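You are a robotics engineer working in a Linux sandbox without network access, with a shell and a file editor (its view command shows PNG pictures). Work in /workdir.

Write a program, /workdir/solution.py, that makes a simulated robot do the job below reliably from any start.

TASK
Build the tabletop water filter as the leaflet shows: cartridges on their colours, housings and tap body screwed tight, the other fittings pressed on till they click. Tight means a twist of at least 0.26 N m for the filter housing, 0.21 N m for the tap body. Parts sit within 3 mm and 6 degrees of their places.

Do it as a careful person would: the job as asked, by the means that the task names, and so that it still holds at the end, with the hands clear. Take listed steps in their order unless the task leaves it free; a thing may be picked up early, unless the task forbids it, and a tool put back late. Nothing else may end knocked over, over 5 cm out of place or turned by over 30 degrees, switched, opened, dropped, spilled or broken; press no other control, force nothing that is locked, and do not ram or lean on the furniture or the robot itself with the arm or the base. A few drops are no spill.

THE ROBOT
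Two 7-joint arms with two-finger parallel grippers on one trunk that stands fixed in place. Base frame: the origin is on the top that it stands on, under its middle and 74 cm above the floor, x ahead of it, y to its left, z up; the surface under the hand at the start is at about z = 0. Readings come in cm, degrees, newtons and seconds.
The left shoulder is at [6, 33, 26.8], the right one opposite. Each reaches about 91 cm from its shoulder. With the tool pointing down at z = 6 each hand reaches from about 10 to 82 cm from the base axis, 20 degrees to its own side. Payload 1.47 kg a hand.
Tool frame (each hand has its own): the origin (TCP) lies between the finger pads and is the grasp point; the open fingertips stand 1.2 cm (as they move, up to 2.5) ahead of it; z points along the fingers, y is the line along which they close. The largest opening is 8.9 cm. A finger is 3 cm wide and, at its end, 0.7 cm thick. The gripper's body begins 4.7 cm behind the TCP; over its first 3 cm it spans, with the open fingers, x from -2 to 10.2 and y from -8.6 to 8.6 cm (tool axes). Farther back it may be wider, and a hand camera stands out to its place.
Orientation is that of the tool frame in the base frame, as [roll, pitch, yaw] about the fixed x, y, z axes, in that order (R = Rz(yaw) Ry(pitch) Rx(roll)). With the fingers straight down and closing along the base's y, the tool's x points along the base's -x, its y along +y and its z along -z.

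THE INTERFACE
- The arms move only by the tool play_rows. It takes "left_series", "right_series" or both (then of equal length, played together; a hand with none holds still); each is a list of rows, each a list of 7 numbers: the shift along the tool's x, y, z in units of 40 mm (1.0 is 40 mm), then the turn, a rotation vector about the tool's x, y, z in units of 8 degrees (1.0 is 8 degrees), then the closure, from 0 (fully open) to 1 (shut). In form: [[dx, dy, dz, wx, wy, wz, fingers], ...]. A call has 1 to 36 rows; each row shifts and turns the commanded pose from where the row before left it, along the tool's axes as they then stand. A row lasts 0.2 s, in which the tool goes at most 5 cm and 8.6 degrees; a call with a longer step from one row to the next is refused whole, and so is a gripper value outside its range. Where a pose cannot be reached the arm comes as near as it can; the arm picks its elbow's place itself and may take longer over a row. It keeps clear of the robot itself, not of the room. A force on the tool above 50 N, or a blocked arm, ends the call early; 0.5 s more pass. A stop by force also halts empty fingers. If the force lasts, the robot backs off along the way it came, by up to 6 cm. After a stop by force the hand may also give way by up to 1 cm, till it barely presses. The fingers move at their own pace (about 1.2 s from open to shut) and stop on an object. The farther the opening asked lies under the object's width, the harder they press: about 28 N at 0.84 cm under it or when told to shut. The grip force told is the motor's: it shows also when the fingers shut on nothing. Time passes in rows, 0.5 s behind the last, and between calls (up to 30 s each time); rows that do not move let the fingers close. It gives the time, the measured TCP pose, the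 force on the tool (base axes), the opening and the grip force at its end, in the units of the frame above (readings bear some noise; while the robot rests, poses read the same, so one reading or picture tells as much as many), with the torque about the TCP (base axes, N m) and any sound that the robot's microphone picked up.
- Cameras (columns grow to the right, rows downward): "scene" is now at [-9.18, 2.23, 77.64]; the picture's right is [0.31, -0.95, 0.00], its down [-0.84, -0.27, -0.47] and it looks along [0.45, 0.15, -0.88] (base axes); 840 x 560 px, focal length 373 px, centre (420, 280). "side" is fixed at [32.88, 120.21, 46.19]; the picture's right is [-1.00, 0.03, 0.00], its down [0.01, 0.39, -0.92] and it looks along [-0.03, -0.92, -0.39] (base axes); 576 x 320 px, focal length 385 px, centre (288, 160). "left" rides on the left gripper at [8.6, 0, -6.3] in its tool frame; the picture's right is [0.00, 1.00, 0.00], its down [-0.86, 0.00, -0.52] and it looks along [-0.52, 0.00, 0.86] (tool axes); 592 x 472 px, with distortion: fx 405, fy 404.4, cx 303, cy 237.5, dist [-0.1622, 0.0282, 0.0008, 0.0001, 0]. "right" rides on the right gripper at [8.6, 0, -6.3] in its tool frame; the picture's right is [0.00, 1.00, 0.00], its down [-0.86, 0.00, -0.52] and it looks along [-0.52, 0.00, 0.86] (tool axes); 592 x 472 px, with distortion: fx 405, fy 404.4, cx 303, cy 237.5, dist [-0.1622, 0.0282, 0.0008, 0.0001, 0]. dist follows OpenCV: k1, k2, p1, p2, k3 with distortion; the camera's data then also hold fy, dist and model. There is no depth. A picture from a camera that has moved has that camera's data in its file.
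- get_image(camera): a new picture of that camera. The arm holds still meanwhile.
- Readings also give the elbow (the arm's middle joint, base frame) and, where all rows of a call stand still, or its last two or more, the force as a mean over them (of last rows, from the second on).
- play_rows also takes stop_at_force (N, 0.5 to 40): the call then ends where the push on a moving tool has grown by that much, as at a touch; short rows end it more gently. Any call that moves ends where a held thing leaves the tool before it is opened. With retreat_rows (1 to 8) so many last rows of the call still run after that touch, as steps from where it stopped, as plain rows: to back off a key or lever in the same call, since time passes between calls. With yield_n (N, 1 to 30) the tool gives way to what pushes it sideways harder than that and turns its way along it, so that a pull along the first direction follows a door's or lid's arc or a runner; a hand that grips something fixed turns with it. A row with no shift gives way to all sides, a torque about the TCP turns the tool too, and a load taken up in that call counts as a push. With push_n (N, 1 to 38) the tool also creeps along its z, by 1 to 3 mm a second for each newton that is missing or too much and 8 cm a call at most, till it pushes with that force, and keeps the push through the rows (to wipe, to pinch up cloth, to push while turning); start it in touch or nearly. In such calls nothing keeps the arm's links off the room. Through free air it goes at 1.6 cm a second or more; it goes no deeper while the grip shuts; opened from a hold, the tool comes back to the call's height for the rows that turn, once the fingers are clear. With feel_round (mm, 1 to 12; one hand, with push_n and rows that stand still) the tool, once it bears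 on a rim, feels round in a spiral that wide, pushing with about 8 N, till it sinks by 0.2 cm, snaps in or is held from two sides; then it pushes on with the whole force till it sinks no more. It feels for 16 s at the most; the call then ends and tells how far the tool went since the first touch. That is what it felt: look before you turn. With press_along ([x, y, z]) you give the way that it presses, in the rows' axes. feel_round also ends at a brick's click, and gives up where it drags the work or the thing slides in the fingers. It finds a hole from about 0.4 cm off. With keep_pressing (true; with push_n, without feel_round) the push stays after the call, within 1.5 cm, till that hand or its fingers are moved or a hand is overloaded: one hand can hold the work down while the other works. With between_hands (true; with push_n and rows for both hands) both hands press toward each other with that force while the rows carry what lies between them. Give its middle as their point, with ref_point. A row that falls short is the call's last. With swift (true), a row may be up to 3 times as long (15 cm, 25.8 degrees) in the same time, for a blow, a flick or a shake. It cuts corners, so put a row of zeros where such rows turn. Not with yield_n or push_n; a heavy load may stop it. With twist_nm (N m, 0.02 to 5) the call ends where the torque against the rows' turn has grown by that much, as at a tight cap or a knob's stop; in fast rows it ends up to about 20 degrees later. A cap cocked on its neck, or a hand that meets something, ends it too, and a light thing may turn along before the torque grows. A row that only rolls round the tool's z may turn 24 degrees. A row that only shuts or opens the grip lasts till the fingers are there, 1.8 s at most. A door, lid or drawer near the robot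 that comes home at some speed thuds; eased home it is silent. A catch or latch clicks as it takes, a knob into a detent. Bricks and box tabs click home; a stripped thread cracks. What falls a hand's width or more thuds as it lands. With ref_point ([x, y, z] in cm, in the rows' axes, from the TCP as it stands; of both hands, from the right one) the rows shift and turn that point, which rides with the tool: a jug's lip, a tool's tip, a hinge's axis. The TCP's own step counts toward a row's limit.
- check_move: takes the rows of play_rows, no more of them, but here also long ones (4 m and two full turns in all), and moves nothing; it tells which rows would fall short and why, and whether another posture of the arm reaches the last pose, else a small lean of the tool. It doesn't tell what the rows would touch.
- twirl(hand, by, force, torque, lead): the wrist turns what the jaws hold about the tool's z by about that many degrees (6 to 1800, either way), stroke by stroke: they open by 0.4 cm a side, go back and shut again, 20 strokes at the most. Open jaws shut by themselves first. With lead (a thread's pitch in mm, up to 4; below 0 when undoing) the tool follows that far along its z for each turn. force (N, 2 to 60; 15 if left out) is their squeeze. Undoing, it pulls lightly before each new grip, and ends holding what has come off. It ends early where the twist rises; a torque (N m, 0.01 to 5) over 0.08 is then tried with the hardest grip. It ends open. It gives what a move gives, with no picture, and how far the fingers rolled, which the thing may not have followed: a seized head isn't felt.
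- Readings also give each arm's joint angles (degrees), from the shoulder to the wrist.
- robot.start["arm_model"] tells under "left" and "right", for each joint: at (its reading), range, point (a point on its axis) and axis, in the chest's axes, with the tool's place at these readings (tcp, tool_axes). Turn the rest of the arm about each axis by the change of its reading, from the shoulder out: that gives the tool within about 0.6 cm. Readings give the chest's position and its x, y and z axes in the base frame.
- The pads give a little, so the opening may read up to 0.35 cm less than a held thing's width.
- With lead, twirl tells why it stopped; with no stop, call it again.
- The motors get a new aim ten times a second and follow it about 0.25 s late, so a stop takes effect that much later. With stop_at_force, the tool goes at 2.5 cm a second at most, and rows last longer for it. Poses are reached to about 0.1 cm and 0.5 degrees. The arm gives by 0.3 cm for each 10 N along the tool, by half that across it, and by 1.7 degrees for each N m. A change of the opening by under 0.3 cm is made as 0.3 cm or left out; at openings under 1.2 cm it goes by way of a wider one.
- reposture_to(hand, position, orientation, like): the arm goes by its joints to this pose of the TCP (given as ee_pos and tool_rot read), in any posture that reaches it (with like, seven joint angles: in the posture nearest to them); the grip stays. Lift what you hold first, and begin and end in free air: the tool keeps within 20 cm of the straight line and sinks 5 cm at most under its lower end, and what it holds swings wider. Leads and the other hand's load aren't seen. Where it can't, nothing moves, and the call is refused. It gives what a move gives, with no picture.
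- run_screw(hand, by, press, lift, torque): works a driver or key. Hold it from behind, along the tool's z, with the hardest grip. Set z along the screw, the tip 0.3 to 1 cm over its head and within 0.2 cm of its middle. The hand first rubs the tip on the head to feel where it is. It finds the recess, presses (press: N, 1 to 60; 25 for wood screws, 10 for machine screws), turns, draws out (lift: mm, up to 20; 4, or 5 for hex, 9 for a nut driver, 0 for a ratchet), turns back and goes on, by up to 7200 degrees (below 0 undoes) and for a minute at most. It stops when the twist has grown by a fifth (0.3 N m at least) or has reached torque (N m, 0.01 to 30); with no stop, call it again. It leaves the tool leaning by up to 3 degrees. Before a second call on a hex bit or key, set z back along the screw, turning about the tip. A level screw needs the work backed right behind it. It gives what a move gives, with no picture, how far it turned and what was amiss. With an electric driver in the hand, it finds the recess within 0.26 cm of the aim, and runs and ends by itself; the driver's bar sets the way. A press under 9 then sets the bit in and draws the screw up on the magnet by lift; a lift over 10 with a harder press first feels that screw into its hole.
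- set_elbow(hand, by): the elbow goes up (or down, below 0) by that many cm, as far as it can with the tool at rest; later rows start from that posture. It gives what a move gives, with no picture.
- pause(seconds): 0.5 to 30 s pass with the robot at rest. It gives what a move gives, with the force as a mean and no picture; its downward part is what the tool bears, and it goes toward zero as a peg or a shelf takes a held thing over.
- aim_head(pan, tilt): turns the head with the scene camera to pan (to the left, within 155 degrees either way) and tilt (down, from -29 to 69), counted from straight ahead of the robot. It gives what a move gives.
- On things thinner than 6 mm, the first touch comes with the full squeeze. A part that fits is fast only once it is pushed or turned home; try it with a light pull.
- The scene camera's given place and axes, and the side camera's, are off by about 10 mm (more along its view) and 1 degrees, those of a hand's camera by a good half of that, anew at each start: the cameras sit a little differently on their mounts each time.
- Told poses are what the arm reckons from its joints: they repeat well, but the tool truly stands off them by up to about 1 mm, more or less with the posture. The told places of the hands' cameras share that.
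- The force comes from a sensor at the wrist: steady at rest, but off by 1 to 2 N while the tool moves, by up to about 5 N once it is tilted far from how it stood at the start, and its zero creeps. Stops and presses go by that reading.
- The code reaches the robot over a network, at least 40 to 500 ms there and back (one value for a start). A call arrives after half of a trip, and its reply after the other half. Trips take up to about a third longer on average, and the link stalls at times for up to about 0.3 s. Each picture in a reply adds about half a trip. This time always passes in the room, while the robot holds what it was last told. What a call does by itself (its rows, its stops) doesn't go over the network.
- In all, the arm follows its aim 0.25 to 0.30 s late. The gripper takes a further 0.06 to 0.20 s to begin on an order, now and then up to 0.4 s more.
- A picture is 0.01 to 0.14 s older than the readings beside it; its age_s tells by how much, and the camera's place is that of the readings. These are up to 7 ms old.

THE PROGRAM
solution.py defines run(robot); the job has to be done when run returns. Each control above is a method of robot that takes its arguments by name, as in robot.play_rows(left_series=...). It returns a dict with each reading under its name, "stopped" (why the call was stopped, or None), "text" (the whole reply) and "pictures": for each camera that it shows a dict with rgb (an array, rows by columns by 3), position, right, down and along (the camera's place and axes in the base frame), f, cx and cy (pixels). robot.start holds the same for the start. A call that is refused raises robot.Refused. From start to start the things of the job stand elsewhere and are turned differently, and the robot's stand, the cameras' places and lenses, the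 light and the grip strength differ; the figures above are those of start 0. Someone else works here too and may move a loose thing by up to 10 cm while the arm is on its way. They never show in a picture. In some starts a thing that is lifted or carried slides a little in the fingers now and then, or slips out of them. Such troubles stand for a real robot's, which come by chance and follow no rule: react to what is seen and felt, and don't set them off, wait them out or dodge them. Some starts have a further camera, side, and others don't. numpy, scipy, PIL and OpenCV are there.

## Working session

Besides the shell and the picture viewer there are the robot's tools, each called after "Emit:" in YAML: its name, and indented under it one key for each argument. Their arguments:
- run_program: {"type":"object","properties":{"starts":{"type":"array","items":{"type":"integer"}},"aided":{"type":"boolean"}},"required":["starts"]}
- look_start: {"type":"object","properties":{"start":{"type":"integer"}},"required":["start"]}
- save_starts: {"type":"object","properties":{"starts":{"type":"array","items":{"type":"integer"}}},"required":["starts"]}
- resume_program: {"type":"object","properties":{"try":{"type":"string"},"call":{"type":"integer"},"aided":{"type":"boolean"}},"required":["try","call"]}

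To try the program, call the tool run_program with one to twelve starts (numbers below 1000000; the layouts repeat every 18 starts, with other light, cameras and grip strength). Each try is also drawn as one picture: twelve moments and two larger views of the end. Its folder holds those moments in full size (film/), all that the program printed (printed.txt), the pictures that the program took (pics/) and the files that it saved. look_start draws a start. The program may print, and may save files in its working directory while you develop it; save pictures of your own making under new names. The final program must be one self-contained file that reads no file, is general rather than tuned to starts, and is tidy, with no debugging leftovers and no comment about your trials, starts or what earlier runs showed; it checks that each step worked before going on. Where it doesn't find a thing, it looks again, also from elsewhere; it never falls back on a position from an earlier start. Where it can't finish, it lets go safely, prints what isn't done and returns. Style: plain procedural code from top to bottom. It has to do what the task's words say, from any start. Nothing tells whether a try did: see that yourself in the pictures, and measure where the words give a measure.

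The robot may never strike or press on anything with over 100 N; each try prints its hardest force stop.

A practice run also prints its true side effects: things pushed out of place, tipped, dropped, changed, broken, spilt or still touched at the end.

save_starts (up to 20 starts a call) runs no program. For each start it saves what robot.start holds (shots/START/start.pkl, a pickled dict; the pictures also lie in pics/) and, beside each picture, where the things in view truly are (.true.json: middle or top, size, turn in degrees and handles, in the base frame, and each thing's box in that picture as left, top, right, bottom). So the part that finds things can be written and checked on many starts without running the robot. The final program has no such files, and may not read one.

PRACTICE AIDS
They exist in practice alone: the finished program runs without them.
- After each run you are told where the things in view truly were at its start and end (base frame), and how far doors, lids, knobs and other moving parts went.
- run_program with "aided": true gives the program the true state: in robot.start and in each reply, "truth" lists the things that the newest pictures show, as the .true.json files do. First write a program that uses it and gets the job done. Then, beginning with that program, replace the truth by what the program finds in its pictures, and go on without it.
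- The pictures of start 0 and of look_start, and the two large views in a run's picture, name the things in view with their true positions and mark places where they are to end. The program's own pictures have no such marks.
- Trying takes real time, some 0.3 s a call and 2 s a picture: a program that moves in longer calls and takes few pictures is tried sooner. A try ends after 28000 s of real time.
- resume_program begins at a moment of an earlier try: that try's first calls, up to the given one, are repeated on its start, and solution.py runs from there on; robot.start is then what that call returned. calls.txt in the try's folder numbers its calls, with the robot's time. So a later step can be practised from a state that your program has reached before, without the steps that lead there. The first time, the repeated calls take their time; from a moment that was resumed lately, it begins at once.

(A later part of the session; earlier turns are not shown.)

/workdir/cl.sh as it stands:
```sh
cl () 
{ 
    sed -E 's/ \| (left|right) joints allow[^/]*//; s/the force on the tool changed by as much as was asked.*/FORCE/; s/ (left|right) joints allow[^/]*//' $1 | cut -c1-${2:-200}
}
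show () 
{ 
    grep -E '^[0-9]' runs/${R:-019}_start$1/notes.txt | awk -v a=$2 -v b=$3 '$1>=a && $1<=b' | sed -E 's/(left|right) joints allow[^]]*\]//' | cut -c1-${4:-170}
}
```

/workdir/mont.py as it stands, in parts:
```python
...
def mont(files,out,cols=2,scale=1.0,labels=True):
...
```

```bash
cd /workdir && cat src/70_plan.py
```

```text
# ---------------------------------------------------------------- planning a move
# A way is a dict: hand, width of the hold, gap a side and slant on the way in, grasp (the tool's pose in the thing's
# frame), goal (the thing's pose where it is let go) and final (whether that is its place in the filter).

ALL_ROUND = range(0, 360, 10)
CARTRIDGE = [((0,), (0, 0), 3.8, (6.4, 7.4), (5.5, 7.0, 4.0, 8.3, 2.4, 0.9))]
ELBOW = [((90, 270), (0, 0), 1.8, (1.0, 1.8), (1.5, 2.0)), ((0, 180), (0, -0.5), 2.8, (1.0,), (1.9, 2.3))]
HOLDS = {  # yaws of the tool, middle and width of the hold, heights of the fingertips from above and from the side
    "ring": [((0, 180), (0, 2.4), 0.8, (0.1, 0.18), ())],
    "yellow cartridge": CARTRIDGE, "black cartridge": CARTRIDGE, "green cartridge": CARTRIDGE,
    "housing": [((0,), (0, 0), 5.6, (7.0, 8.0), (6.0, 7.5, 4.5, 8.8, 2.5, 1.0))],
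    "drip well": [((0, 180), (0, 0), 5.6, (0.7,), ()), ((90, 270), (0, 0), 6.6, (0.7,), ())],
    "tap washer": [((0,), (0, 0), 3.8, (0.1, 0.2), ())],
    "mineral cartridge": [((0,), (0, 0), 3.2, (5.2, 6.2), (4.5, 6.0, 3.0, 7.2, 1.0))],
    "drip grid": [(range(0, 360, 15), (2.06, 0), 1.28, (1.62,), ())],
    "tap body": [((0,), (0, 0), 2.8, (2.9, 3.5), (2.5, 3.3, 1.0))],
    "flow knob": [((0,), (0, 0), 2.8, (0.6, 1.1), (1.0,))],
    "gauge": [((0,), (0, 0), 4.0, (1.7, 2.2), (2.5, 2.0))],
    "orange elbow": ELBOW, "red elbow": ELBOW,
    "spout": [((0, 180), (0.7, 0), 1.2, (6.0,), ()), ((90, 270), (0, 0), 1.2, (), (4.0, 5.0))],
}
SCREWED = {"housing": 0.26, "tap body": 0.21}  # the least twist, in N m
DROPPED = {"ring": 1.7, "tap washer": 0.65}  # how far above its place the fingertips have to stay
ENTRY = {"ring": 0, "yellow cartridge": 2.35, "black cartridge": 2.35, "green cartridge": 2.35, "housing": 0.9,
         "drip well": 0.5, "tap washer": 1.0, "drip grid": 1.45, "tap body": 0.95, "mineral cartridge": 1.3,
         "flow knob": 1.3, "gauge": 1.3, "orange elbow": 1.3, "red elbow": 1.3,
         "spout": 1.3}  # how far above its seat a thing may meet it
FROM_ABOVE, FROM_ASIDE = (0, 15, -15, 30, -30), (45, -45, 60, -60, 70, -70, 35, -35)  # tilts of the tool off a thing's axis
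FROM_BELOW = (90, -90, 110, -110, 120, -120, 135, -135, 145, -145)
EMPTY = dict.fromkeys(("tight", "near", "roomy"), np.zeros(MAP_SHAPE, np.float32))


def grasps(kind, tilts):
    """The ways to hold a thing with the tool tilted off its axis; a camera lowered or behind an arch sees less well."""
    found = []
    for yaws, centre, width, tips, sides in HOLDS[kind]:
        for tilt in tilts + (10, -10) * (kind == "tap washer"):
            sin, cos = abs(np.sin(np.radians(tilt))), abs(np.cos(np.radians(tilt)))
            if kind == "tap washer" and tilt:  # of so thin a thing, a tilted pad holds only what its corner gets
                places = [(abs(tilt) / 3 + 65 * (1.4 - past) * sin, past, 0.1 + 1.5 * sin)
                          for past in (0.95, 0.45, 0) if (1.4 - past) * sin < 0.25]
            elif abs(tilt) <= 30:
                places = [(rank + max(tilt / 5, -tilt / 2.5), 0.75 * (tilt != 0), tip + 1.5 * sin)
                          for rank, tip in enumerate(tips)]
            else:
                dips = (0.6, 0.45) if kind not in ROUND else (min(width / 2 - 0.35, 2.0), 0.8)
                places = [(rank + 3 * shallow, dip - 1.5 * cos, height)
                          for rank, height in enumerate(sides) for shallow, dip in enumerate(dips)]
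            for cost, past, height in places:
                pose = pointing_down((np.sign(tilt) * past, 0, height), 0, tilt) @ shift(0, 0, -fingertip(width))
                found += [{"cost": cost + 6 * ((kind, yaw) == ("spout", 0)), "width": width, "tips": height,
                           "poor": cost > 13.5, "grasp": placed(*centre, 0, yaw) @ pose} for yaw in yaws]
    return found


def end_grasps(kind):
    """The ways to hold a short thing that lies on its side between its two ends."""
    length = SHAPES[kind]["points"][:, 2].max()
    across = shift(0, 0, length / 2) @ turn((1, 0, 0), 90)
    return [{"cost": 3 * aside ** 2 + 10 * (0.55 - dip) ** 2 - 1.5, "width": length,
             "grasp": turn(UP, spin) @ across @ turn(UP, flip) @ shift(aside, 0, dip - fingertip(length))}
            for spin, flip in product((0,) if kind in ROUND else ALL_ROUND, (0, 180))
            for dip, aside in product((0.55, 0.2, -0.1), (0, 0.5, -0.5, 1, -1, 1.3, -1.3)) if length < 7]


def bend_grasps(kind):
    """The ways to hold a spout that lies on its side by its bend."""
    return [{"cost": 3, "width": 1.6, "grasp": shift(3.35, 0, 7) @ turn((0, 1, 0), angle) @ shift(0, 0, 3.13)
             @ turn((1, 0, 0), side) @ turn(UP, flip) @ shift(0, 0, 0.4 - fingertip(1.6))}
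            for angle, side, flip in product(range(-60, 61, 30), (90, -90), (0, 180)) if kind == "spout"]


def askew_grasps(kind):
    """The ways to hold an elbow with the edges of the pads, which may then be turned a little off its nose."""
    return [{"cost": 0, "width": 1.8, "tips": tip,
             "grasp": turn(UP, 90 + angle) @ pointing_down((1.05, 0, tip), flip) @ shift(0, 0, -fingertip(1.8))}
            for angle, flip, tip in product((20, -20), (0, 180), (1.0, 1.8)) if kind.endswith("elbow")]


def touches(kind):
    """The ways to set the shut fingertips on a point of a thing, given by tilt, roll and where along the tips it is."""
    leans = [(tilt, 0, 1.5 * np.sign(tilt)) for tilt in FROM_ABOVE + (45, 55)]
    leans += [(0, 0, 0.8), (0, 0, -0.8), (0, 28, 0), (0, -28, 0)]
    return [{"cost": abs(tilt) / 2 + abs(roll) / 2 + 2 * abs(along), "width": 0,
             "grasp": pointing_down((0, 0, 0), yaw, tilt) @ turn((1, 0, 0), roll)
             @ shift(along, -0.7 * np.sign(roll), -fingertip(0))}
            for tilt, roll, along in leans for yaw in ((0,) if kind in ROUND else ALL_ROUND)]


def spins(kind):
    return ALL_ROUND if kind in ROUND else (0,)


def crowding(pose, width, gap, room, own):
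    """A cost for how close the gripper comes to things as it opens by gap a side; None where it would touch one."""
    if lean(pose) > 76 or abs(pose[2, 1]) > 0.55:
        return None
    fingers, rest = (carry(pose, np.vstack(pair)) for pair in zip(gripper_points(width), gripper_points(width + 2 * gap)))
    closest, close = (room["exact"], room["tight"]) if 0 < gap < 0.28 else (room["tight"], room["near"])
    if headroom(closest, fingers) < 0.07 or min(headroom(close, rest), headroom(own, rest)) < 0.3:
        return None
    return 2.0 * sum((headroom(room["near"], fingers) < 0, headroom(room["roomy"], fingers) < 0,
                      headroom(room["roomy"], rest) < 1))


def own_map(kind, pose):
    heights = np.zeros(MAP_SHAPE, np.float32)
    stamp(heights, SHAPES[kind], pose)
    return widened(heights, 0.5)


def parked_robot(hand):
    """Balls round the mast and the other arm at its park."""
    return np.vstack([MAST, standing_balls(OTHER[hand], S[OTHER[hand]]["parked"])])


def reaches(hand, pose, width, room):
    """Whether the arm can hold the tool at the pose, clear of the robot and the room."""
    return is_clear(hand, posture(hand, pose), hand_points(width), parked_robot(hand), room)


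def strain(hand, pose):
    """A cost for the wrist being very far from the shoulder or very near, for leaning, and for a wound-up roll."""
    *_, lean_x, lean_y, yaw = polar(hand, pose)
    reach = np.linalg.norm((pose[:3, 3] - 24 * pose[:3, 2] - S[hand]["points"][1])[:2])
    return (max(reach - 62, 0) / 3 + max(27 - reach, 0) / 1.5 + reach / 40
            + (yaw / 110) ** 2 + max(lean_y, 0) / 25 + abs(lean_x) / 30 + lean(pose) ** 2 / 1200)


def way_in(way, at, room, own):
    """The slant along which the hand can come to its grip: from straight above, or else along the tool; or None."""
    hand, width, gap = way["hand"], way["width"], way["gap"]
    if not reaches(hand, at, width + 2 * gap, room):
        return None
    for slant in (UP, at[:3, 2] / at[2, 2])[:1 + (14 < lean(at) < 56)]:
        if (all(reaches(hand, raised(at, up, slant), width + 2 * gap, room) for up in (5, 2.5))
                and all(crowding(raised(at, up, slant), width, gap, room, own) is not None for up in (0.7, 1.5, 2.5, 4))):
            return slant
    return None


def is_among(hand, at, places):
    """Whether the hand's tool pose is about one of the (hand, pose) places."""
    return any(hand == whose and np.linalg.norm(at[:3, 3] - other[:3, 3]) < 1.2
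               and np.linalg.norm(turn_vector(inverse(at) @ other)) < 22 for whose, other in places)


def ways_to_take(kind, pose, holds, room, banned, own=None):
    """The ways in which a hand can take a thing with one of the holds, spun where it is round; the best first."""
    if time.process_time() > S["deadline"]:
        return
    own, ways, tried = own_map(kind, pose) if own is None else own, [], list(banned)
    bold = S["margin"] in MARGINS[2:]  # only then will a poor hold or the narrowest gap do
    for hold in (hold for hold in holds if bold or not hold.get("poor")):
        for spin in spins(kind):
            grasp = turn(UP, spin) @ hold["grasp"]
            at = pose @ grasp
            for rank, gap in enumerate((0.8, 0.5, 0.3, 0.25)[:3 + bold] if hold["width"] else (0,)):
                cost = crowding(at, hold["width"], gap, room, own)
                if cost is not None:
                    cost += hold["cost"] + 2 * rank + 8 * abs(at[2, 1])
                    ways += [{**hold, "hand": hand, "gap": gap, "spin": spin, "grasp": grasp,
                              "cost": cost + strain(hand, at) + 1.5 * (hand != S["busy"])}
                             for hand in ([hold["hand"]] if "hand" in hold else HANDS)]
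                    break
    for way in sorted(ways, key=lambda way: way["cost"]):
        at = pose @ way["grasp"]
        way["slant"] = None if is_among(way["hand"], at, tried) else way_in(way, at, room, own)
        if way["slant"] is not None:
            tried.append((way["hand"], at))
            yield way


def release_pose(kind, goal, way):
    """Where a thing is let go: above the goal if the fingertips need that to stay clear."""
    tips = carry(goal @ way["grasp"], gripper_points(way["width"])[0])[:, 2].min()
    floor = lowest(kind, goal) + (DROPPED.get(kind, 0.12) if way["final"] else 0.12)
    return raised(goal, max(floor - tips, 0))


def ways_to_put(kind, goal, way, yaws, room):
    """The way, with each of the goal's yaws in which its hand can leave the thing there; the best first."""
    own, options = own_map(kind, goal), []
    stroke = 30 if way["final"] and kind in SCREWED else 0
    for yaw in yaws:
        pose = placed(*goal[:3, 3], yaw) @ shift(*-goal[:3, 3]) @ goal
        release = release_pose(kind, pose, way)
        costs = [crowding(release @ turn(UP, part) @ way["grasp"], way["width"], 0.3, room, own)
                 for part in range(-stroke, stroke + 1, 10)]
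        if None not in costs:
            options.append((np.mean(costs) + strain(way["hand"], release @ way["grasp"]), yaw, pose, release))
    for cost, _, pose, release in sorted(options, key=lambda option: option[:2]):
        if all(reaches(way["hand"], release @ turn(UP, part) @ way["grasp"], way["width"], room)
               for part in {-stroke, stroke}):
            yield {**way, "goal": pose, "cost": way["cost"] + cost}


def endings(kind, pose, goal, room, banned):
    """The holds, each with its hand, with which a thing can be put in its place. A lying spout cannot be stood up."""
    ends, tilts = [], (0,) if kind in SCREWED else FROM_ASIDE if kind == "spout" and not upright(pose) else FROM_ABOVE
    for holds in (grasps(kind, tilts), askew_grasps(kind)):
        for hold, hand in product(holds, HANDS):
            ways = (way for way in ways_to_put(kind, goal, {**hold, "hand": hand, "final": True}, spins(kind), room)
                    if not is_among(hand, way["goal"] @ way["grasp"], banned))
            ends += islice((way for way in islice(ways, 4)
                            if brings(kind, park_pose(hand), S[hand]["parked"], way, room)), 1)
        if ends:
            break
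    return ends


def free_spots(radius, hands, near, room):
    """Places with that much room on the bare table or in a tray, which the hands reach well; the best first."""
    heights = room["exact"][::2, ::2]
    on_table, in_tray = (cv2.distanceTransform(level.astype(np.uint8), cv2.DIST_L2, 5)[::3, ::3] / 2
                         for level in (S["bare"] & (heights < 0.1), S["table"] & (np.abs(heights - 0.5) < 0.05)))
    free, spots = on_table + in_tray, GROUND[::3, ::3] + (in_tray > 0)[..., None] * 0.5 * UP
    cost = (np.linalg.norm(spots - near, axis=2) / 15 + np.maximum(radius + 6 - free, 0)
            + np.maximum(np.abs(spots[..., 0] - 32) - 14, 0) / 2)
    for hand in HANDS:
        distance = np.linalg.norm((spots - S[hand]["points"][1])[..., :2], axis=2)
        cost += (1 if hand in hands else 0.2) * (np.maximum(distance - 56, 0) ** 2 / 25 + np.maximum(28 - distance, 0) / 2)
    cost[free < radius + 1.5] = np.inf
    while cost.min() < 30:
        spot = spots[np.unravel_index(cost.argmin(), cost.shape)]
        above = [(hand, pointing_down(spot + 10 * UP, bearing(spot - S[hand]["points"][1]))) for hand in set(hands)]
        good = all(reaches(hand, pose, 4, room) for hand, pose in above)
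        cost[np.linalg.norm(spots - spot, axis=2) < (8 if good else 4)] = np.inf
        if good:
            yield spot


def ways_aside(kind, rest, way, taker, near, room):
    """The way, with goals at free spots where the thing rests in the given pose for the taker's hand."""
    radius = np.linalg.norm(carry(rest, SHAPES[kind]["points"])[:, :2], axis=1).max()
    for spot in islice(free_spots(radius, (way["hand"], taker), near, room), 5):
        yield from islice(ways_to_put(kind, shift(*spot) @ rest, {**way, "final": False}, range(0, 360, 40), room), 4)


def ways_to_room(points, heights):
    """Shifts, of up to 6 cm past nothing else, that take a thing's points away from all that is tall; the best first."""
    table = cv2.resize(np.float32(S["table"]), MAP_SHAPE[::-1])
    crowd = cv2.GaussianBlur(np.maximum(np.minimum(heights, 12), 12 - 12 * table), (0, 0), 3.5 / CELL)
    centre = points.mean(axis=0)
    inner = 0.85 * points + 0.15 * centre
    inner = inner[inner[:, 2] - heights[cells(inner)] > -0.2]

    def is_free(step):
        beneath_it = heights[cells(centre + step * (1 + 0.8 / np.linalg.norm(step)))]
        return headroom(heights, inner + step) > -0.2 and beneath_it > heights[cells(centre)] - 1

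    shifts = [step for angle in range(0, 360, 10)
              for step in takewhile(is_free, np.outer(np.arange(0.5, 6.1, 0.5), heading(angle)))]
    while shifts:
        best = min(shifts, key=lambda step: crowd[cells(centre + step)])
        shifts = [step for step in shifts if np.linalg.norm(step - best) > 1.2]
        yield best


def hover_pose(kind, pose, way):
    """The tool's pose for a close look at a thing before it is gripped: with the fingertips clear above it."""
    top = carry(pose, SHAPES[kind]["points"])[:, 2].max()
    tips = carry(pose @ way["grasp"], gripper_points(way["width"])[0])[:, 2].min()
    return raised(pose @ way["grasp"], max(top + 1.5 - tips, 3.5), way["slant"])


def hover_height(kind, way):
    """How far above its goal a thing is held for a look at both."""
    return 2.5 if not way["final"] else 11 if kind == "housing" else ENTRY[kind] + 2.2


def brings(kind, start, angles, way, room):
    """Whether the arm finds a way from the start, with the thing in its hand, to the hover over the goal."""
    load = hand_points(way["width"], carry(inverse(way["grasp"]), SHAPES[kind]["points"][::3]))
    end = raised(release_pose(kind, way["goal"], way) @ way["grasp"], hover_height(kind, way))
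    return route(way["hand"], start, angles, end, load, room, parked_robot(way["hand"])) is not None


def route_from_park(hand, goal, width, room):
    return route(hand, park_pose(hand), S[hand]["parked"], goal, hand_points(width), room, parked_robot(hand))


def has_route(kind, pose, way, room):
    """Whether the arm finds a way from its park to the thing, and with the thing to the goal."""
    hand, at = way["hand"], pose @ way["grasp"]
    there = route_from_park(hand, hover_pose(kind, pose, way), way["width"] + 2 * way["gap"], room)
    return there and brings(kind, at, solve(hand, there[-1], at, 12), way, room)


@lru_cache(maxsize=None)
def resting_holds(kind, tilts, lying):
    """A thing's rests, lying or standing, and the holds with which it can be left so on the table."""
    rests, holds, kept = [np.eye(4)], grasps(kind, tilts), []
    if lying:
        sides = [side for side in (LYING if kind in ROUND else LOOKS[kind][3]) if side[0]]
        rests = [resting(kind, *side) @ turn(UP, spin) for side in sides for spin in spins(kind)]
        holds += end_grasps(kind) + bend_grasps(kind)
    owns = [own_map(kind, rest) for rest in rests]
    for hold in holds if rests else []:
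        at, own = min(((rest @ hold["grasp"], own) for rest, own in zip(rests, owns)), key=lambda pair: lean(pair[0]))
        if crowding(raised(at, 0.1), hold["width"], 0.3, EMPTY, own) is not None:
            kept.append({**hold, "cost": hold["cost"] + lean(at) ** 2 / 1200})
    return rests, kept


def next_move(kind, pose, ends, room, banned, depth):
    """A move after which depth more take the thing to its place with one of the endings; or None."""
    if depth == 0:
        takes = ways_to_take(kind, pose, ends if upright(pose) or kind == "spout" else [], room, banned)
        ways = ({**way, "goal": way["goal"] @ turn(UP, -way["spin"])} for way in islice(takes, 8))
        return next((way for way in ways if has_route(kind, pose, way, room)), None)
    choices, near = [], (middle(SHAPES[kind], pose) + ends[0]["goal"][:3, 3]) / 2 * (1, 1, 0)
    if not upright(pose) and (depth > 1 or kind == "spout"):
        choices.append(resting_holds(kind, FROM_ASIDE + FROM_BELOW, True))
    if kind != "spout":
        choices.append(resting_holds(kind, FROM_ABOVE * int(pose[2, 2] > 0.3) + FROM_ASIDE * (not upright(pose)), False))
    for rests, holds in choices:
        for way in islice(ways_to_take(kind, pose, holds, room, banned), 8):
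            taker = min(ends, key=lambda end: end["cost"] - 2 * (end["hand"] == way["hand"]))["hand"]
            moves = ways_aside(kind, min(rests, key=lambda rest: lean(rest @ way["grasp"])), way, taker, near, room)
            for move in islice((move for move in moves if next_move(kind, move["goal"], ends, room, [], depth - 1)), 2):
                if has_route(kind, pose, move, room):
                    return move
    return None


def plan(thing, goal, banned, depths=(0, 1, 2)):
    """A thing's next move: to its place if a hand can do that, or else to a free spot to be gripped anew; or None."""
    kind, room = thing["kind"], map_room(others_than(thing))
    ends = {}
    for margin, depth, around in product(MARGINS, depths, PARKS):
        choose_park(around)
        S["margin"], S["deadline"] = margin, time.process_time() + 10 + 15 * depth
        if (margin, around) not in ends:
            ends[margin, around] = endings(kind, thing["pose"], goal, room, banned)
        way = ends[margin, around] and next_move(kind, thing["pose"], ends[margin, around], room, banned, depth)
        if way:
            return way
    return None


def way_to_touch(kind, points, room):
    """A way to set the shut fingertips on one of these points of a thing, with the tool's pose as its aim; or None."""
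    S["deadline"] = np.inf
    for S["margin"], around, point in product(MARGINS, PARKS, points):
        choose_park(around)
        for way in islice(ways_to_take(kind, shift(*point), touches(kind), room, [], EMPTY["near"]), 8):
            aim = shift(*point) @ way["grasp"]
            if route_from_park(way["hand"], raised(aim, 2.5, way["slant"]), opening(way["hand"]), room):
                return {**way, "aim": aim}
    return None


def way_to_drag(thing):
    """A way to touch a thing's top from which the fingers can make a step toward room for a grip; or None."""
    kind, pose, others = thing["kind"], thing["pose"], others_than(thing)
    points, room = carry(pose, SHAPES[kind]["points"]), map_room(others)
    top = points[points[:, 2] > points[:, 2].max() - 0.35]
    _, holds = resting_holds(kind, FROM_ABOVE if upright(pose) else FROM_ASIDE + FROM_BELOW, not upright(pose))
    S["margin"], S["deadline"] = MARGINS[2], np.inf
    steps = sorted(islice(ways_to_room(points, room["exact"]), 14), key=lambda step:
                   next(ways_to_take(kind, shift(*step) @ pose, holds, room, []), {"cost": 99})["cost"] // 12)
    for step in steps[:8]:
        swept = map_room([{**other, "pose": shift(*-part * step) @ other["pose"]}
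                          for other in others for part in np.linspace(0, 1, 7)])
        rim = [top[(top @ heading(bearing(step) + angle)).argmax()] for angle in (0, 40, -40, 80, -80, 130, -130, 180)]
        spots = [top.mean(axis=0)] + [0.3 * top.mean(axis=0) + 0.7 * spot for spot in rim]
        way = way_to_touch(kind, [(*spot[:2], points[:, 2].max()) for spot in spots], swept)
        if way:
            return {**way, "step": step}
    return None
```

```bash
cd /workdir && . ./cl.sh; R=024 show 322 180 216 200; python3 -c "
from mont import mont
import cv2
ims=[cv2.imread('runs/024_start316/pics/'+n+'.png')[:,:,::-1] for n in ['113_right','118_right','123_right','046_left']]
mont(ims,'v/a.jpg',2,1.0)
"; cat mont.py
```

```text
180 369 base base 0.67 63 [-0.03 0.05 0.02 0 0 0.05]
180 369 after housing 0.66 [0.02 0.01 0.09 0.36 -0.32 -1.82] true None
180 369 PLAN housing left True 0 0.02 5.60 0.80 [43.6 26.3 0.50]
182 371 see housing 0.57 [0.73 0 0.07 -0.06 -0.33 0.20] 1
183 375 down housing -0.03 [0.01 0.06 0.03 0.30 -0.04 0.02] None
184 376 grip housing 5.48 27.1
186 379 held housing 0.45 [0.27 -0.02 0.08 -0.04 -0.61 0.01] | 0.58 [0.03 0 0.48 -0.06 0.29 0.43]
186 379 base base 0.74 49 [0.02 -0.03 -0.03 0 0 0.09]
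188 384 held housing 0.60 [0 -0.01 0 0.02 0.02 -0.45] | 0.60 [0.01 -0.01 -0.01 0 0.01 -0.63]
188 384 base base 0.67 47 [0.03 0.02 0.02 0 0 -0.20]
189 386 touch housing 0.83 [-0.08 -0.01] [-0.20 -0.10 1.00 0.05 0 0] 
190 391 stroke housing 150.0 150.0 0.11 [0.15 -0.06 -0.11] [-3.30 1.10 3.60 0 -0.02 0.02] False
193 401 stroke housing 280.0 430.0 0.32 [0.03 0 -0.21] [-1.90 0.40 5.30 0.08 0.01 0.02] False
196 411 stroke housing 280.1 710.1 0.54 [-0.02 0 -0.22] [-2.60 0.50 4.90 0.05 0 0.05] False
199 425 stroke housing 280.1 990.2 0.75 [-0.04 -0.03 -0.21] [-0.80 0.40 3.70 0.02 0.05 -0.04] False
202 435 stroke housing 96.2 1086.4 0.81 [0.01 -0.03 -0.06] [-0.20 -0.40 2.00 0.36 -0.25 -0.19] True
203 436 twist 0.57 -6.30 
207 439 base base 0.68 62 [0 0.02 0 0 0 0.12]
207 439 after housing 0.66 [0.02 0 0.08 -0.06 -0.49 1.52] true None
207 439 PLAN housing left False 30.0 60.0 5.60 0.80 [57.4 47.1 2.80]
209 444 see housing 0.58 [-0.01 0.06 0 0.13 -0.04 0] 1
210 448 down housing 0.03 [-0.07 -0.03 -0.07 0.22 0.14 -0.03] None
211 450 grip housing 5.61 27.6
212 455 LOST it has slipped out of the fingers  / heard: thud / stopped in row 22 (left hand): the held thing left the tool; the commanded pose is now the measured one
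216 464 finds housing [[0.38 [62.1 39.2 3.21] 0]]
import sys, cv2, numpy as np
def mont(files,out,cols=2,scale=1.0,labels=True):
    ims=[cv2.imread(f) if isinstance(f,str) else f for f in files]
    ims=[cv2.resize(i,None,fx=scale,fy=scale,interpolation=cv2.INTER_AREA if scale<1 else cv2.INTER_CUBIC) for i in ims]
    h=max(i.shape[0] for i in ims); w=max(i.shape[1] for i in ims)
    rows=(len(ims)+cols-1)//cols
    M=np.zeros((rows*h,cols*w,3),np.uint8)
    for k,i in enumerate(ims):
        r,c=divmod(k,cols); M[r*h:r*h+i.shape[0],c*w:c*w+i.shape[1]]=i
        if labels and isinstance(files[k],str): cv2.putText(M,files[k][-32:],(c*w+3,r*h+12),0,0.4,(0,255,255),1)
    cv2.imwrite(out,M)
if __name__=='__main__':
    mont(sys.argv[4:],sys.argv[1],int(sys.argv[2]),float(sys.argv[3]))
```

```bash
cd /workdir && ls runs/024_start322/pics | grep png | awk -F_ '$1>255 && $1<300' | tr '\n' ' '; ls runs/024_start322/film; python3 mont.py v/a.jpg 2 0.9 runs/024_start316/pics/{113_right,118_right,123_right,046_left}.png; python3 mont.py v/b.jpg 3 0.8 runs/024_start322/pics/{269_left,271_left,273_left,278_right,280_right,282_right}.png
```

```text
257_left.png 259_left.png 263_left.png 265_left.png 267_left.png 269_left.png 271_left.png 273_left.png 278_right.png 280_right.png 282_right.png 284_right.png 289_left.png 291_left.png 294_left.png 296_left.png 298_left.png 00_0s.png
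01_27s.png
02_55s.png
03_100s.png
04_128s.png
05_164s.png
06_204s.png
07_258s.png
08_321s.png
09_425s.png
10_528s.png
11_631s.png
```

View /workdir/v/a.jpg

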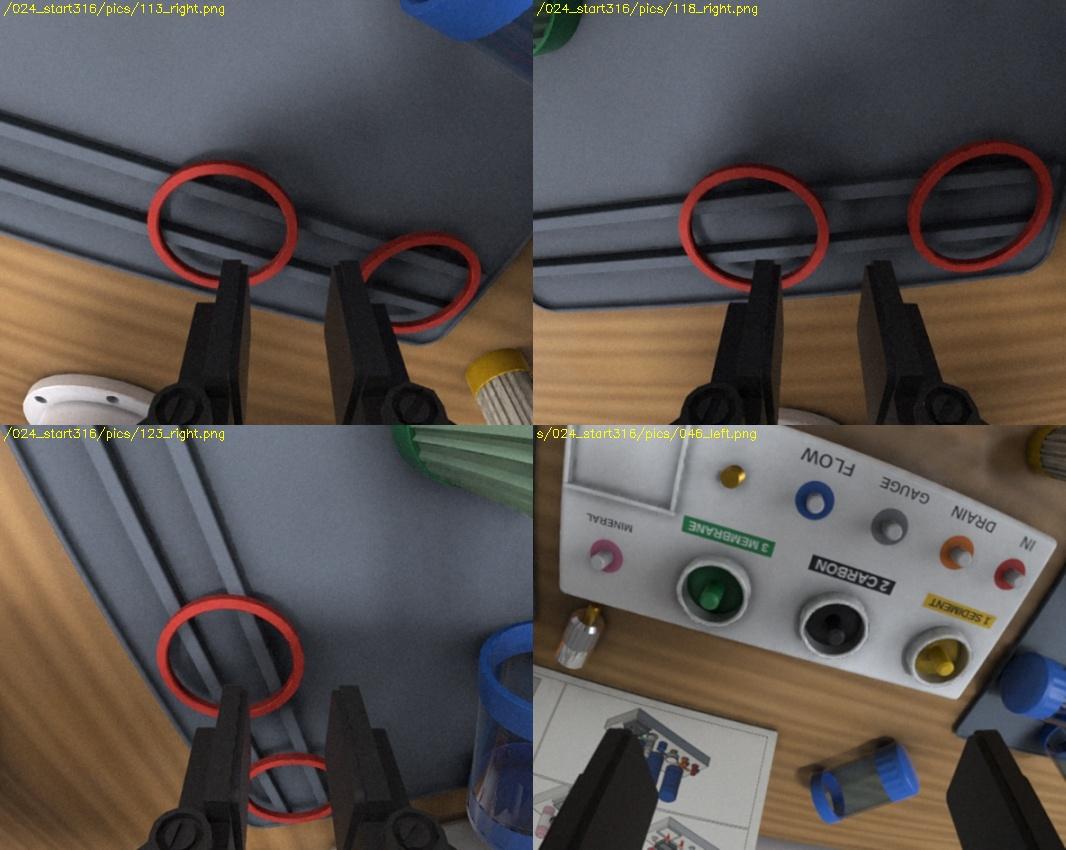

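View /workdir/v/b.jpg

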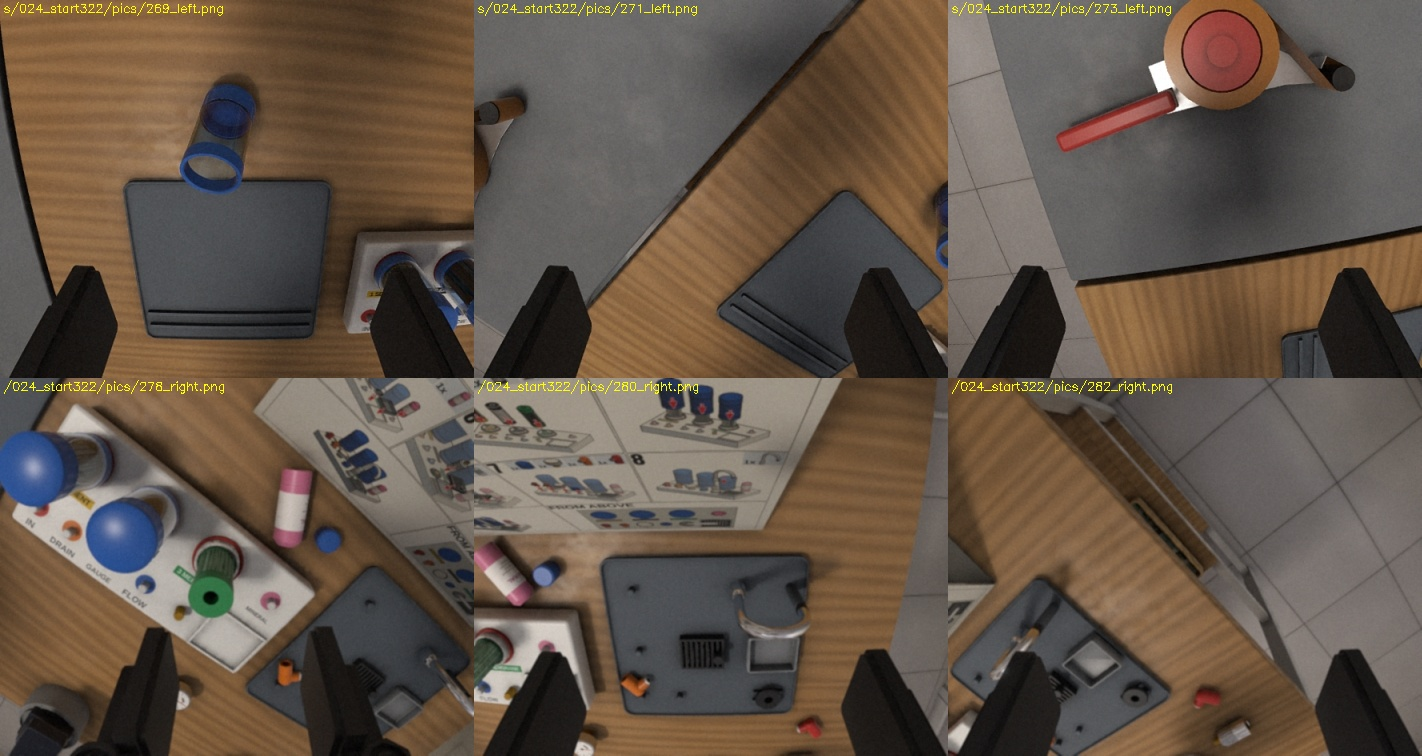

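```bash
cd /workdir && ls -la --time-style=full-iso runs/024_start*/film.png | awk '{print $7,$9}'; ls runs/024_start316; grep -nE '^(8[89]|9[0-4]) ' runs/024_start316/calls.txt | cut -c1-400; for f in runs/02[24]_start*/notes.txt; do awk -v f=$f '$3=="PLAN"{h=$5} $3=="down" && ($4=="ring"||$5=="washer"){printf "%s %s %s | ", ($4=="ring"?"r":"w"), h, ($4=="ring"?$5:$6)} END{print f}' $f | sed 's/runs.//; s/.notes.txt//' | cut -c1-200; done; cat dv.py lg.py fv.py
```

```text
00:00:00.000000000 runs/024_start310/film.png
00:00:00.000000000 runs/024_start312/film.png
00:00:00.000000000 runs/024_start313/film.png
00:00:00.000000000 runs/024_start314/film.png
00:00:00.000000000 runs/024_start315/film.png
00:00:00.000000000 runs/024_start316/film.png
00:00:00.000000000 runs/024_start317/film.png
00:00:00.000000000 runs/024_start318/film.png
00:00:00.000000000 runs/024_start319/film.png
00:00:00.000000000 runs/024_start320/film.png
00:00:00.000000000 runs/024_start321/film.png
00:00:00.000000000 runs/024_start322/film.png
calls.txt
film
film.png
log.pkl
notes.txt
o
pics
printed.txt
solution.py
state0043.pkl
state0080.pkl
state0153.pkl
88:88 203.1 s play_rows
89:89 203.3 s get_image
90:90 206.8 s play_rows
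91:91 208.6 s play_rows
92:92 212.0 s play_rows
93:93 212.2 s get_image
94:94 215.5 s play_rows
r left -0.07 | r left -0.06 | r left -0.09 | w washer -0.03 | 022_start198
r left -0.18 | r right -0.12 | r right -0.22 | w washer -0.04 | 022_start203
r left -0.08 | r right -0.03 | r right -0.18 | w washer -0.02 | 022_start204
r left -0.11 | r left -0.07 | r left -0.10 | w washer 0 | 022_start205
r left -0.07 | r left -0.06 | r right -0.05 | w washer 0.03 | 022_start206
r left -0.07 | r right -0.17 | r left -0.02 | w washer 0.24 | w washer -0.05 | 022_start207
r left -0.14 | r right -0.16 | r right -0.16 | w washer -0.10 | 022_start208
r left -0.05 | r left -0.06 | r left -0.06 | w washer 0.02 | 022_start209
r left -0.17 | r left -0.14 | r left -0.17 | w washer 0 | 022_start211
r right -0.13 | r right -0.11 | r right -0.11 | w washer -0.02 | 022_start213
r right -0.26 | r left -0.05 | r left -0.03 | r right -0.07 | w washer -0.07 | 022_start214
r right -0.11 | r right -0.20 | r right -0.10 | w washer -0.03 | 022_start215
r left -0.13 | r left -0.16 | r right -0.18 | w washer 0.01 | 024_start310
r left 0.58 | r left -0.18 | r right -0.18 | r right -0.27 | w washer 0.02 | w washer 0 | 024_start312
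r left -0.06 | r left -0.07 | r left -0.07 | r left -0.06 | w washer -0.04 | 024_start313
r left -0.06 | r left -0.07 | r right -0.11 | w washer -0.01 | 024_start314
r left -0.14 | r left -0.22 | r right -0.15 | w washer 0.37 | w washer -0.01 | 024_start315
r left -0.08 | r left -0.08 | r right 0.27 | r right 0.25 | r right 0.23 | r right 0.25 | r right 0.28 | r right 0.25 | r right 0.26 | r right 0.25 | r right 0.19 | r right -0.07 | r right 0.20 | r ri
r left -0.05 | r left -0.06 | r left -0.06 | w washer 0 | 024_start317
r left -0.06 | r left -0.07 | r left -0.09 | w washer 0.03 | 024_start318
r left -0.05 | r left -0.09 | r left -0.08 | w washer 0 | 024_start319
r left -0.07 | r right -0.05 | r right -0.05 | w washer -0.02 | 024_start320
r right -0.14 | r right -0.12 | r right -0.23 | w washer 0.02 | 024_start321
r right -0.20 | r left -0.08 | r right -0.06 | 024_start322
# dev helpers on top of core
from core import *
import core,lg,pickle,time
from mont import mont
np.set_printoptions(precision=2,suppress=True,linewidth=170)
def setup(L):
    S.clear(); S.update(reading=L[0][2],views=[],fine={}); learn_arms(L[0][2]); V=[]
    for h,p,r,t in lg.pics(L):
        if h in HANDS: S['reading']=r; v=make_view(h,p); v['truth']=t; V.append(v)
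    S['views']=V; return V
def overlay(view,things,size=480,margin=25,gamma=.8,crop=True,text=None):
    Q=[project(view,before(view,p),outline(view,f,before(view,p),500)[0]) for f,p in things]; Q=np.vstack(Q+[np.zeros((0,2))])
    if crop and len(Q): lo=np.maximum(Q.min(0)-margin,0).astype(int); hi=np.minimum(Q.max(0)+margin,(WIDTH,HEIGHT)).astype(int)
    else: lo,hi=np.array([0,0]),np.array([WIDTH,HEIGHT])
    zoom=size/max(hi-lo)
    im=cv2.resize((255*(view['image'][lo[1]:hi[1],lo[0]:hi[0],::-1]/255.)**gamma).astype(np.uint8),None,fx=zoom,fy=zoom,interpolation=cv2.INTER_CUBIC)
    for q in Q: cv2.circle(im,tuple(np.round(((q-lo+.5)*zoom-.5)*8).astype(int)),5,(0,255,0),-1,cv2.LINE_AA,3)
    im=cv2.rotate(im,cv2.ROTATE_180)
    if text: cv2.putText(im,text,(3,14),0,.5,(0,255,255),1,cv2.LINE_AA)
    return im
def tbase(L):
    t=[t for t in L[0][2]['truth'] if t['name']=='filter base'][0]; return placed(*t['centre'][:2],0,t['yaw'])
def six(p): return np.r_[p[:3,3],turn_vector(p)]
def setup6(st):
    L=lg.load(6,st); V=setup(L); b,c=pickle.load(open('/workdir/c6.pkl','rb'))[st]
    for h in HANDS: S[h].update(c[h])
    S['things']=[{'kind':'base','pose':b}]; return L,V,b
def mapimg(H,scale=12):
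    im=cv2.applyColorMap(np.clip(np.sqrt(np.maximum(H,0)/scale)*255,0,255).astype(np.uint8),cv2.COLORMAP_TURBO)
    return np.ascontiguousarray(im[160:560,200:860][::-1,::-1])
import glob
def state(run,st,k=0):
    """restores S from the k-th saved state; returns the log and all views"""
    L=lg.load(run,st); V=setup(L); S.update(pickle.load(open(sorted(glob.glob('/workdir/runs/%03d_start%d/state*.pkl'%(run,st)))[k],'rb')))
    n=[i for i,r in enumerate(L) if r[0]=='get_image' and r[1]['camera'] in HANDS]
    for v,i in zip(V,n): v['n']=i
    return L,V
import pickle,glob,numpy as np
def load(run,st=None):
    d=glob.glob(f'/workdir/runs/{run:03d}_start{"*" if st is None else st}')[0]
    f=open(d+'/log.pkl','rb'); out=[]
    while True:
        try: out.append(pickle.load(f))
        except Exception: break
    return out
def pics(L):
    """[(hand, picture, readings before, truth)]"""
    out=[]; rd=L[0][2]
    for n,kw,r,cpu in L[1:]:
        if isinstance(r,str): continue
        if n=='get_image': out.append((kw['camera'],r['pictures'][kw['camera']],rd,r.get('truth')))
        elif 'left_ee_pos' in r: rd=r
    return out
# loads the pictures of a run of the final build
from dv import *
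import json,glob,os
def fviews(run,st):
    s0=pickle.load(open('/workdir/shots/%d/start.pkl'%(st%18),'rb'))
    S.clear(); S.update(reading=dict(s0),views=[],fine={},things=[],doubts=[],heard='',busy=None,bumps=0); learn_arms(s0); V=[]
    for f in sorted(glob.glob('/workdir/runs/%03d_start%d/pics/*.png'%(run,st)),key=lambda f:int(os.path.basename(f).split('_')[0])):
        n,h=os.path.basename(f)[:-4].split('_')
        if h not in HANDS or n=='000': continue
        p=json.load(open(f[:-4]+'.json')); p['rgb']=cv2.imread(f)[...,::-1].copy()
        v=make_view(h,p); v['read']=v['told'].copy(); v['n']=int(n); v['opening']=8.89; V.append(v)
    return V
def fsurvey(V):
    it=iter(V)
    def visit(hand,pose):
        v=next(it); assert v['hand']==hand,(v['n'],hand); S['views']=S['views'][-19:]+[v]; return [v]
    old=core.visit,core.park; core.visit=visit; core.park=lambda h:None; core.note=lambda *a,**k:None
    try: survey()
    finally: core.visit,core.park=old
def things():
    for t in S['things']: print('  %-18s'%t['kind'],middle(SHAPES[t['kind']],t['pose']),'tilt %.0f'%np.degrees(np.arccos(np.clip(t['pose'][2,2],-1,1))))
def restore(st,n,base=None,run=23):
    V=fviews(run,st); S.update(pickle.load(open('/workdir/s%d.pkl'%st,'rb'))); core.note=lambda *a,**k:None
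    if base is not None: S['base']['pose']=placed(base[0],base[1],0,base[2])
    for kind,place in STEPS[:n]:
        L=loose(kind)
        if L: L[0].update(pose=S['base']['pose']@place,mounted=True)
        else: S['things'].append({'kind':kind,'pose':S['base']['pose']@place,'mounted':True})
    S['searches']=0; S['busy']='left'; S['room']=map_room(S['things'])
    return {v['n']:v for v in V}
def drop(kind):
    L=loose(kind); S['things']=[t for t in S['things'] if not any(t is o for o in L)]; S['room']=map_room(S['things'])
def tilt(p): return np.degrees(np.arccos(np.clip(p[2,2],-1,1)))
def sw(w): return None if not w else (w['hand'],'final' if w.get('final') else 'aside','gap',w['gap'],'cost %.1f'%w['cost'],'margin',S['margin'],'park',S['park'],'goal',w['goal'][:3,3] if 'goal' in w else None)
```

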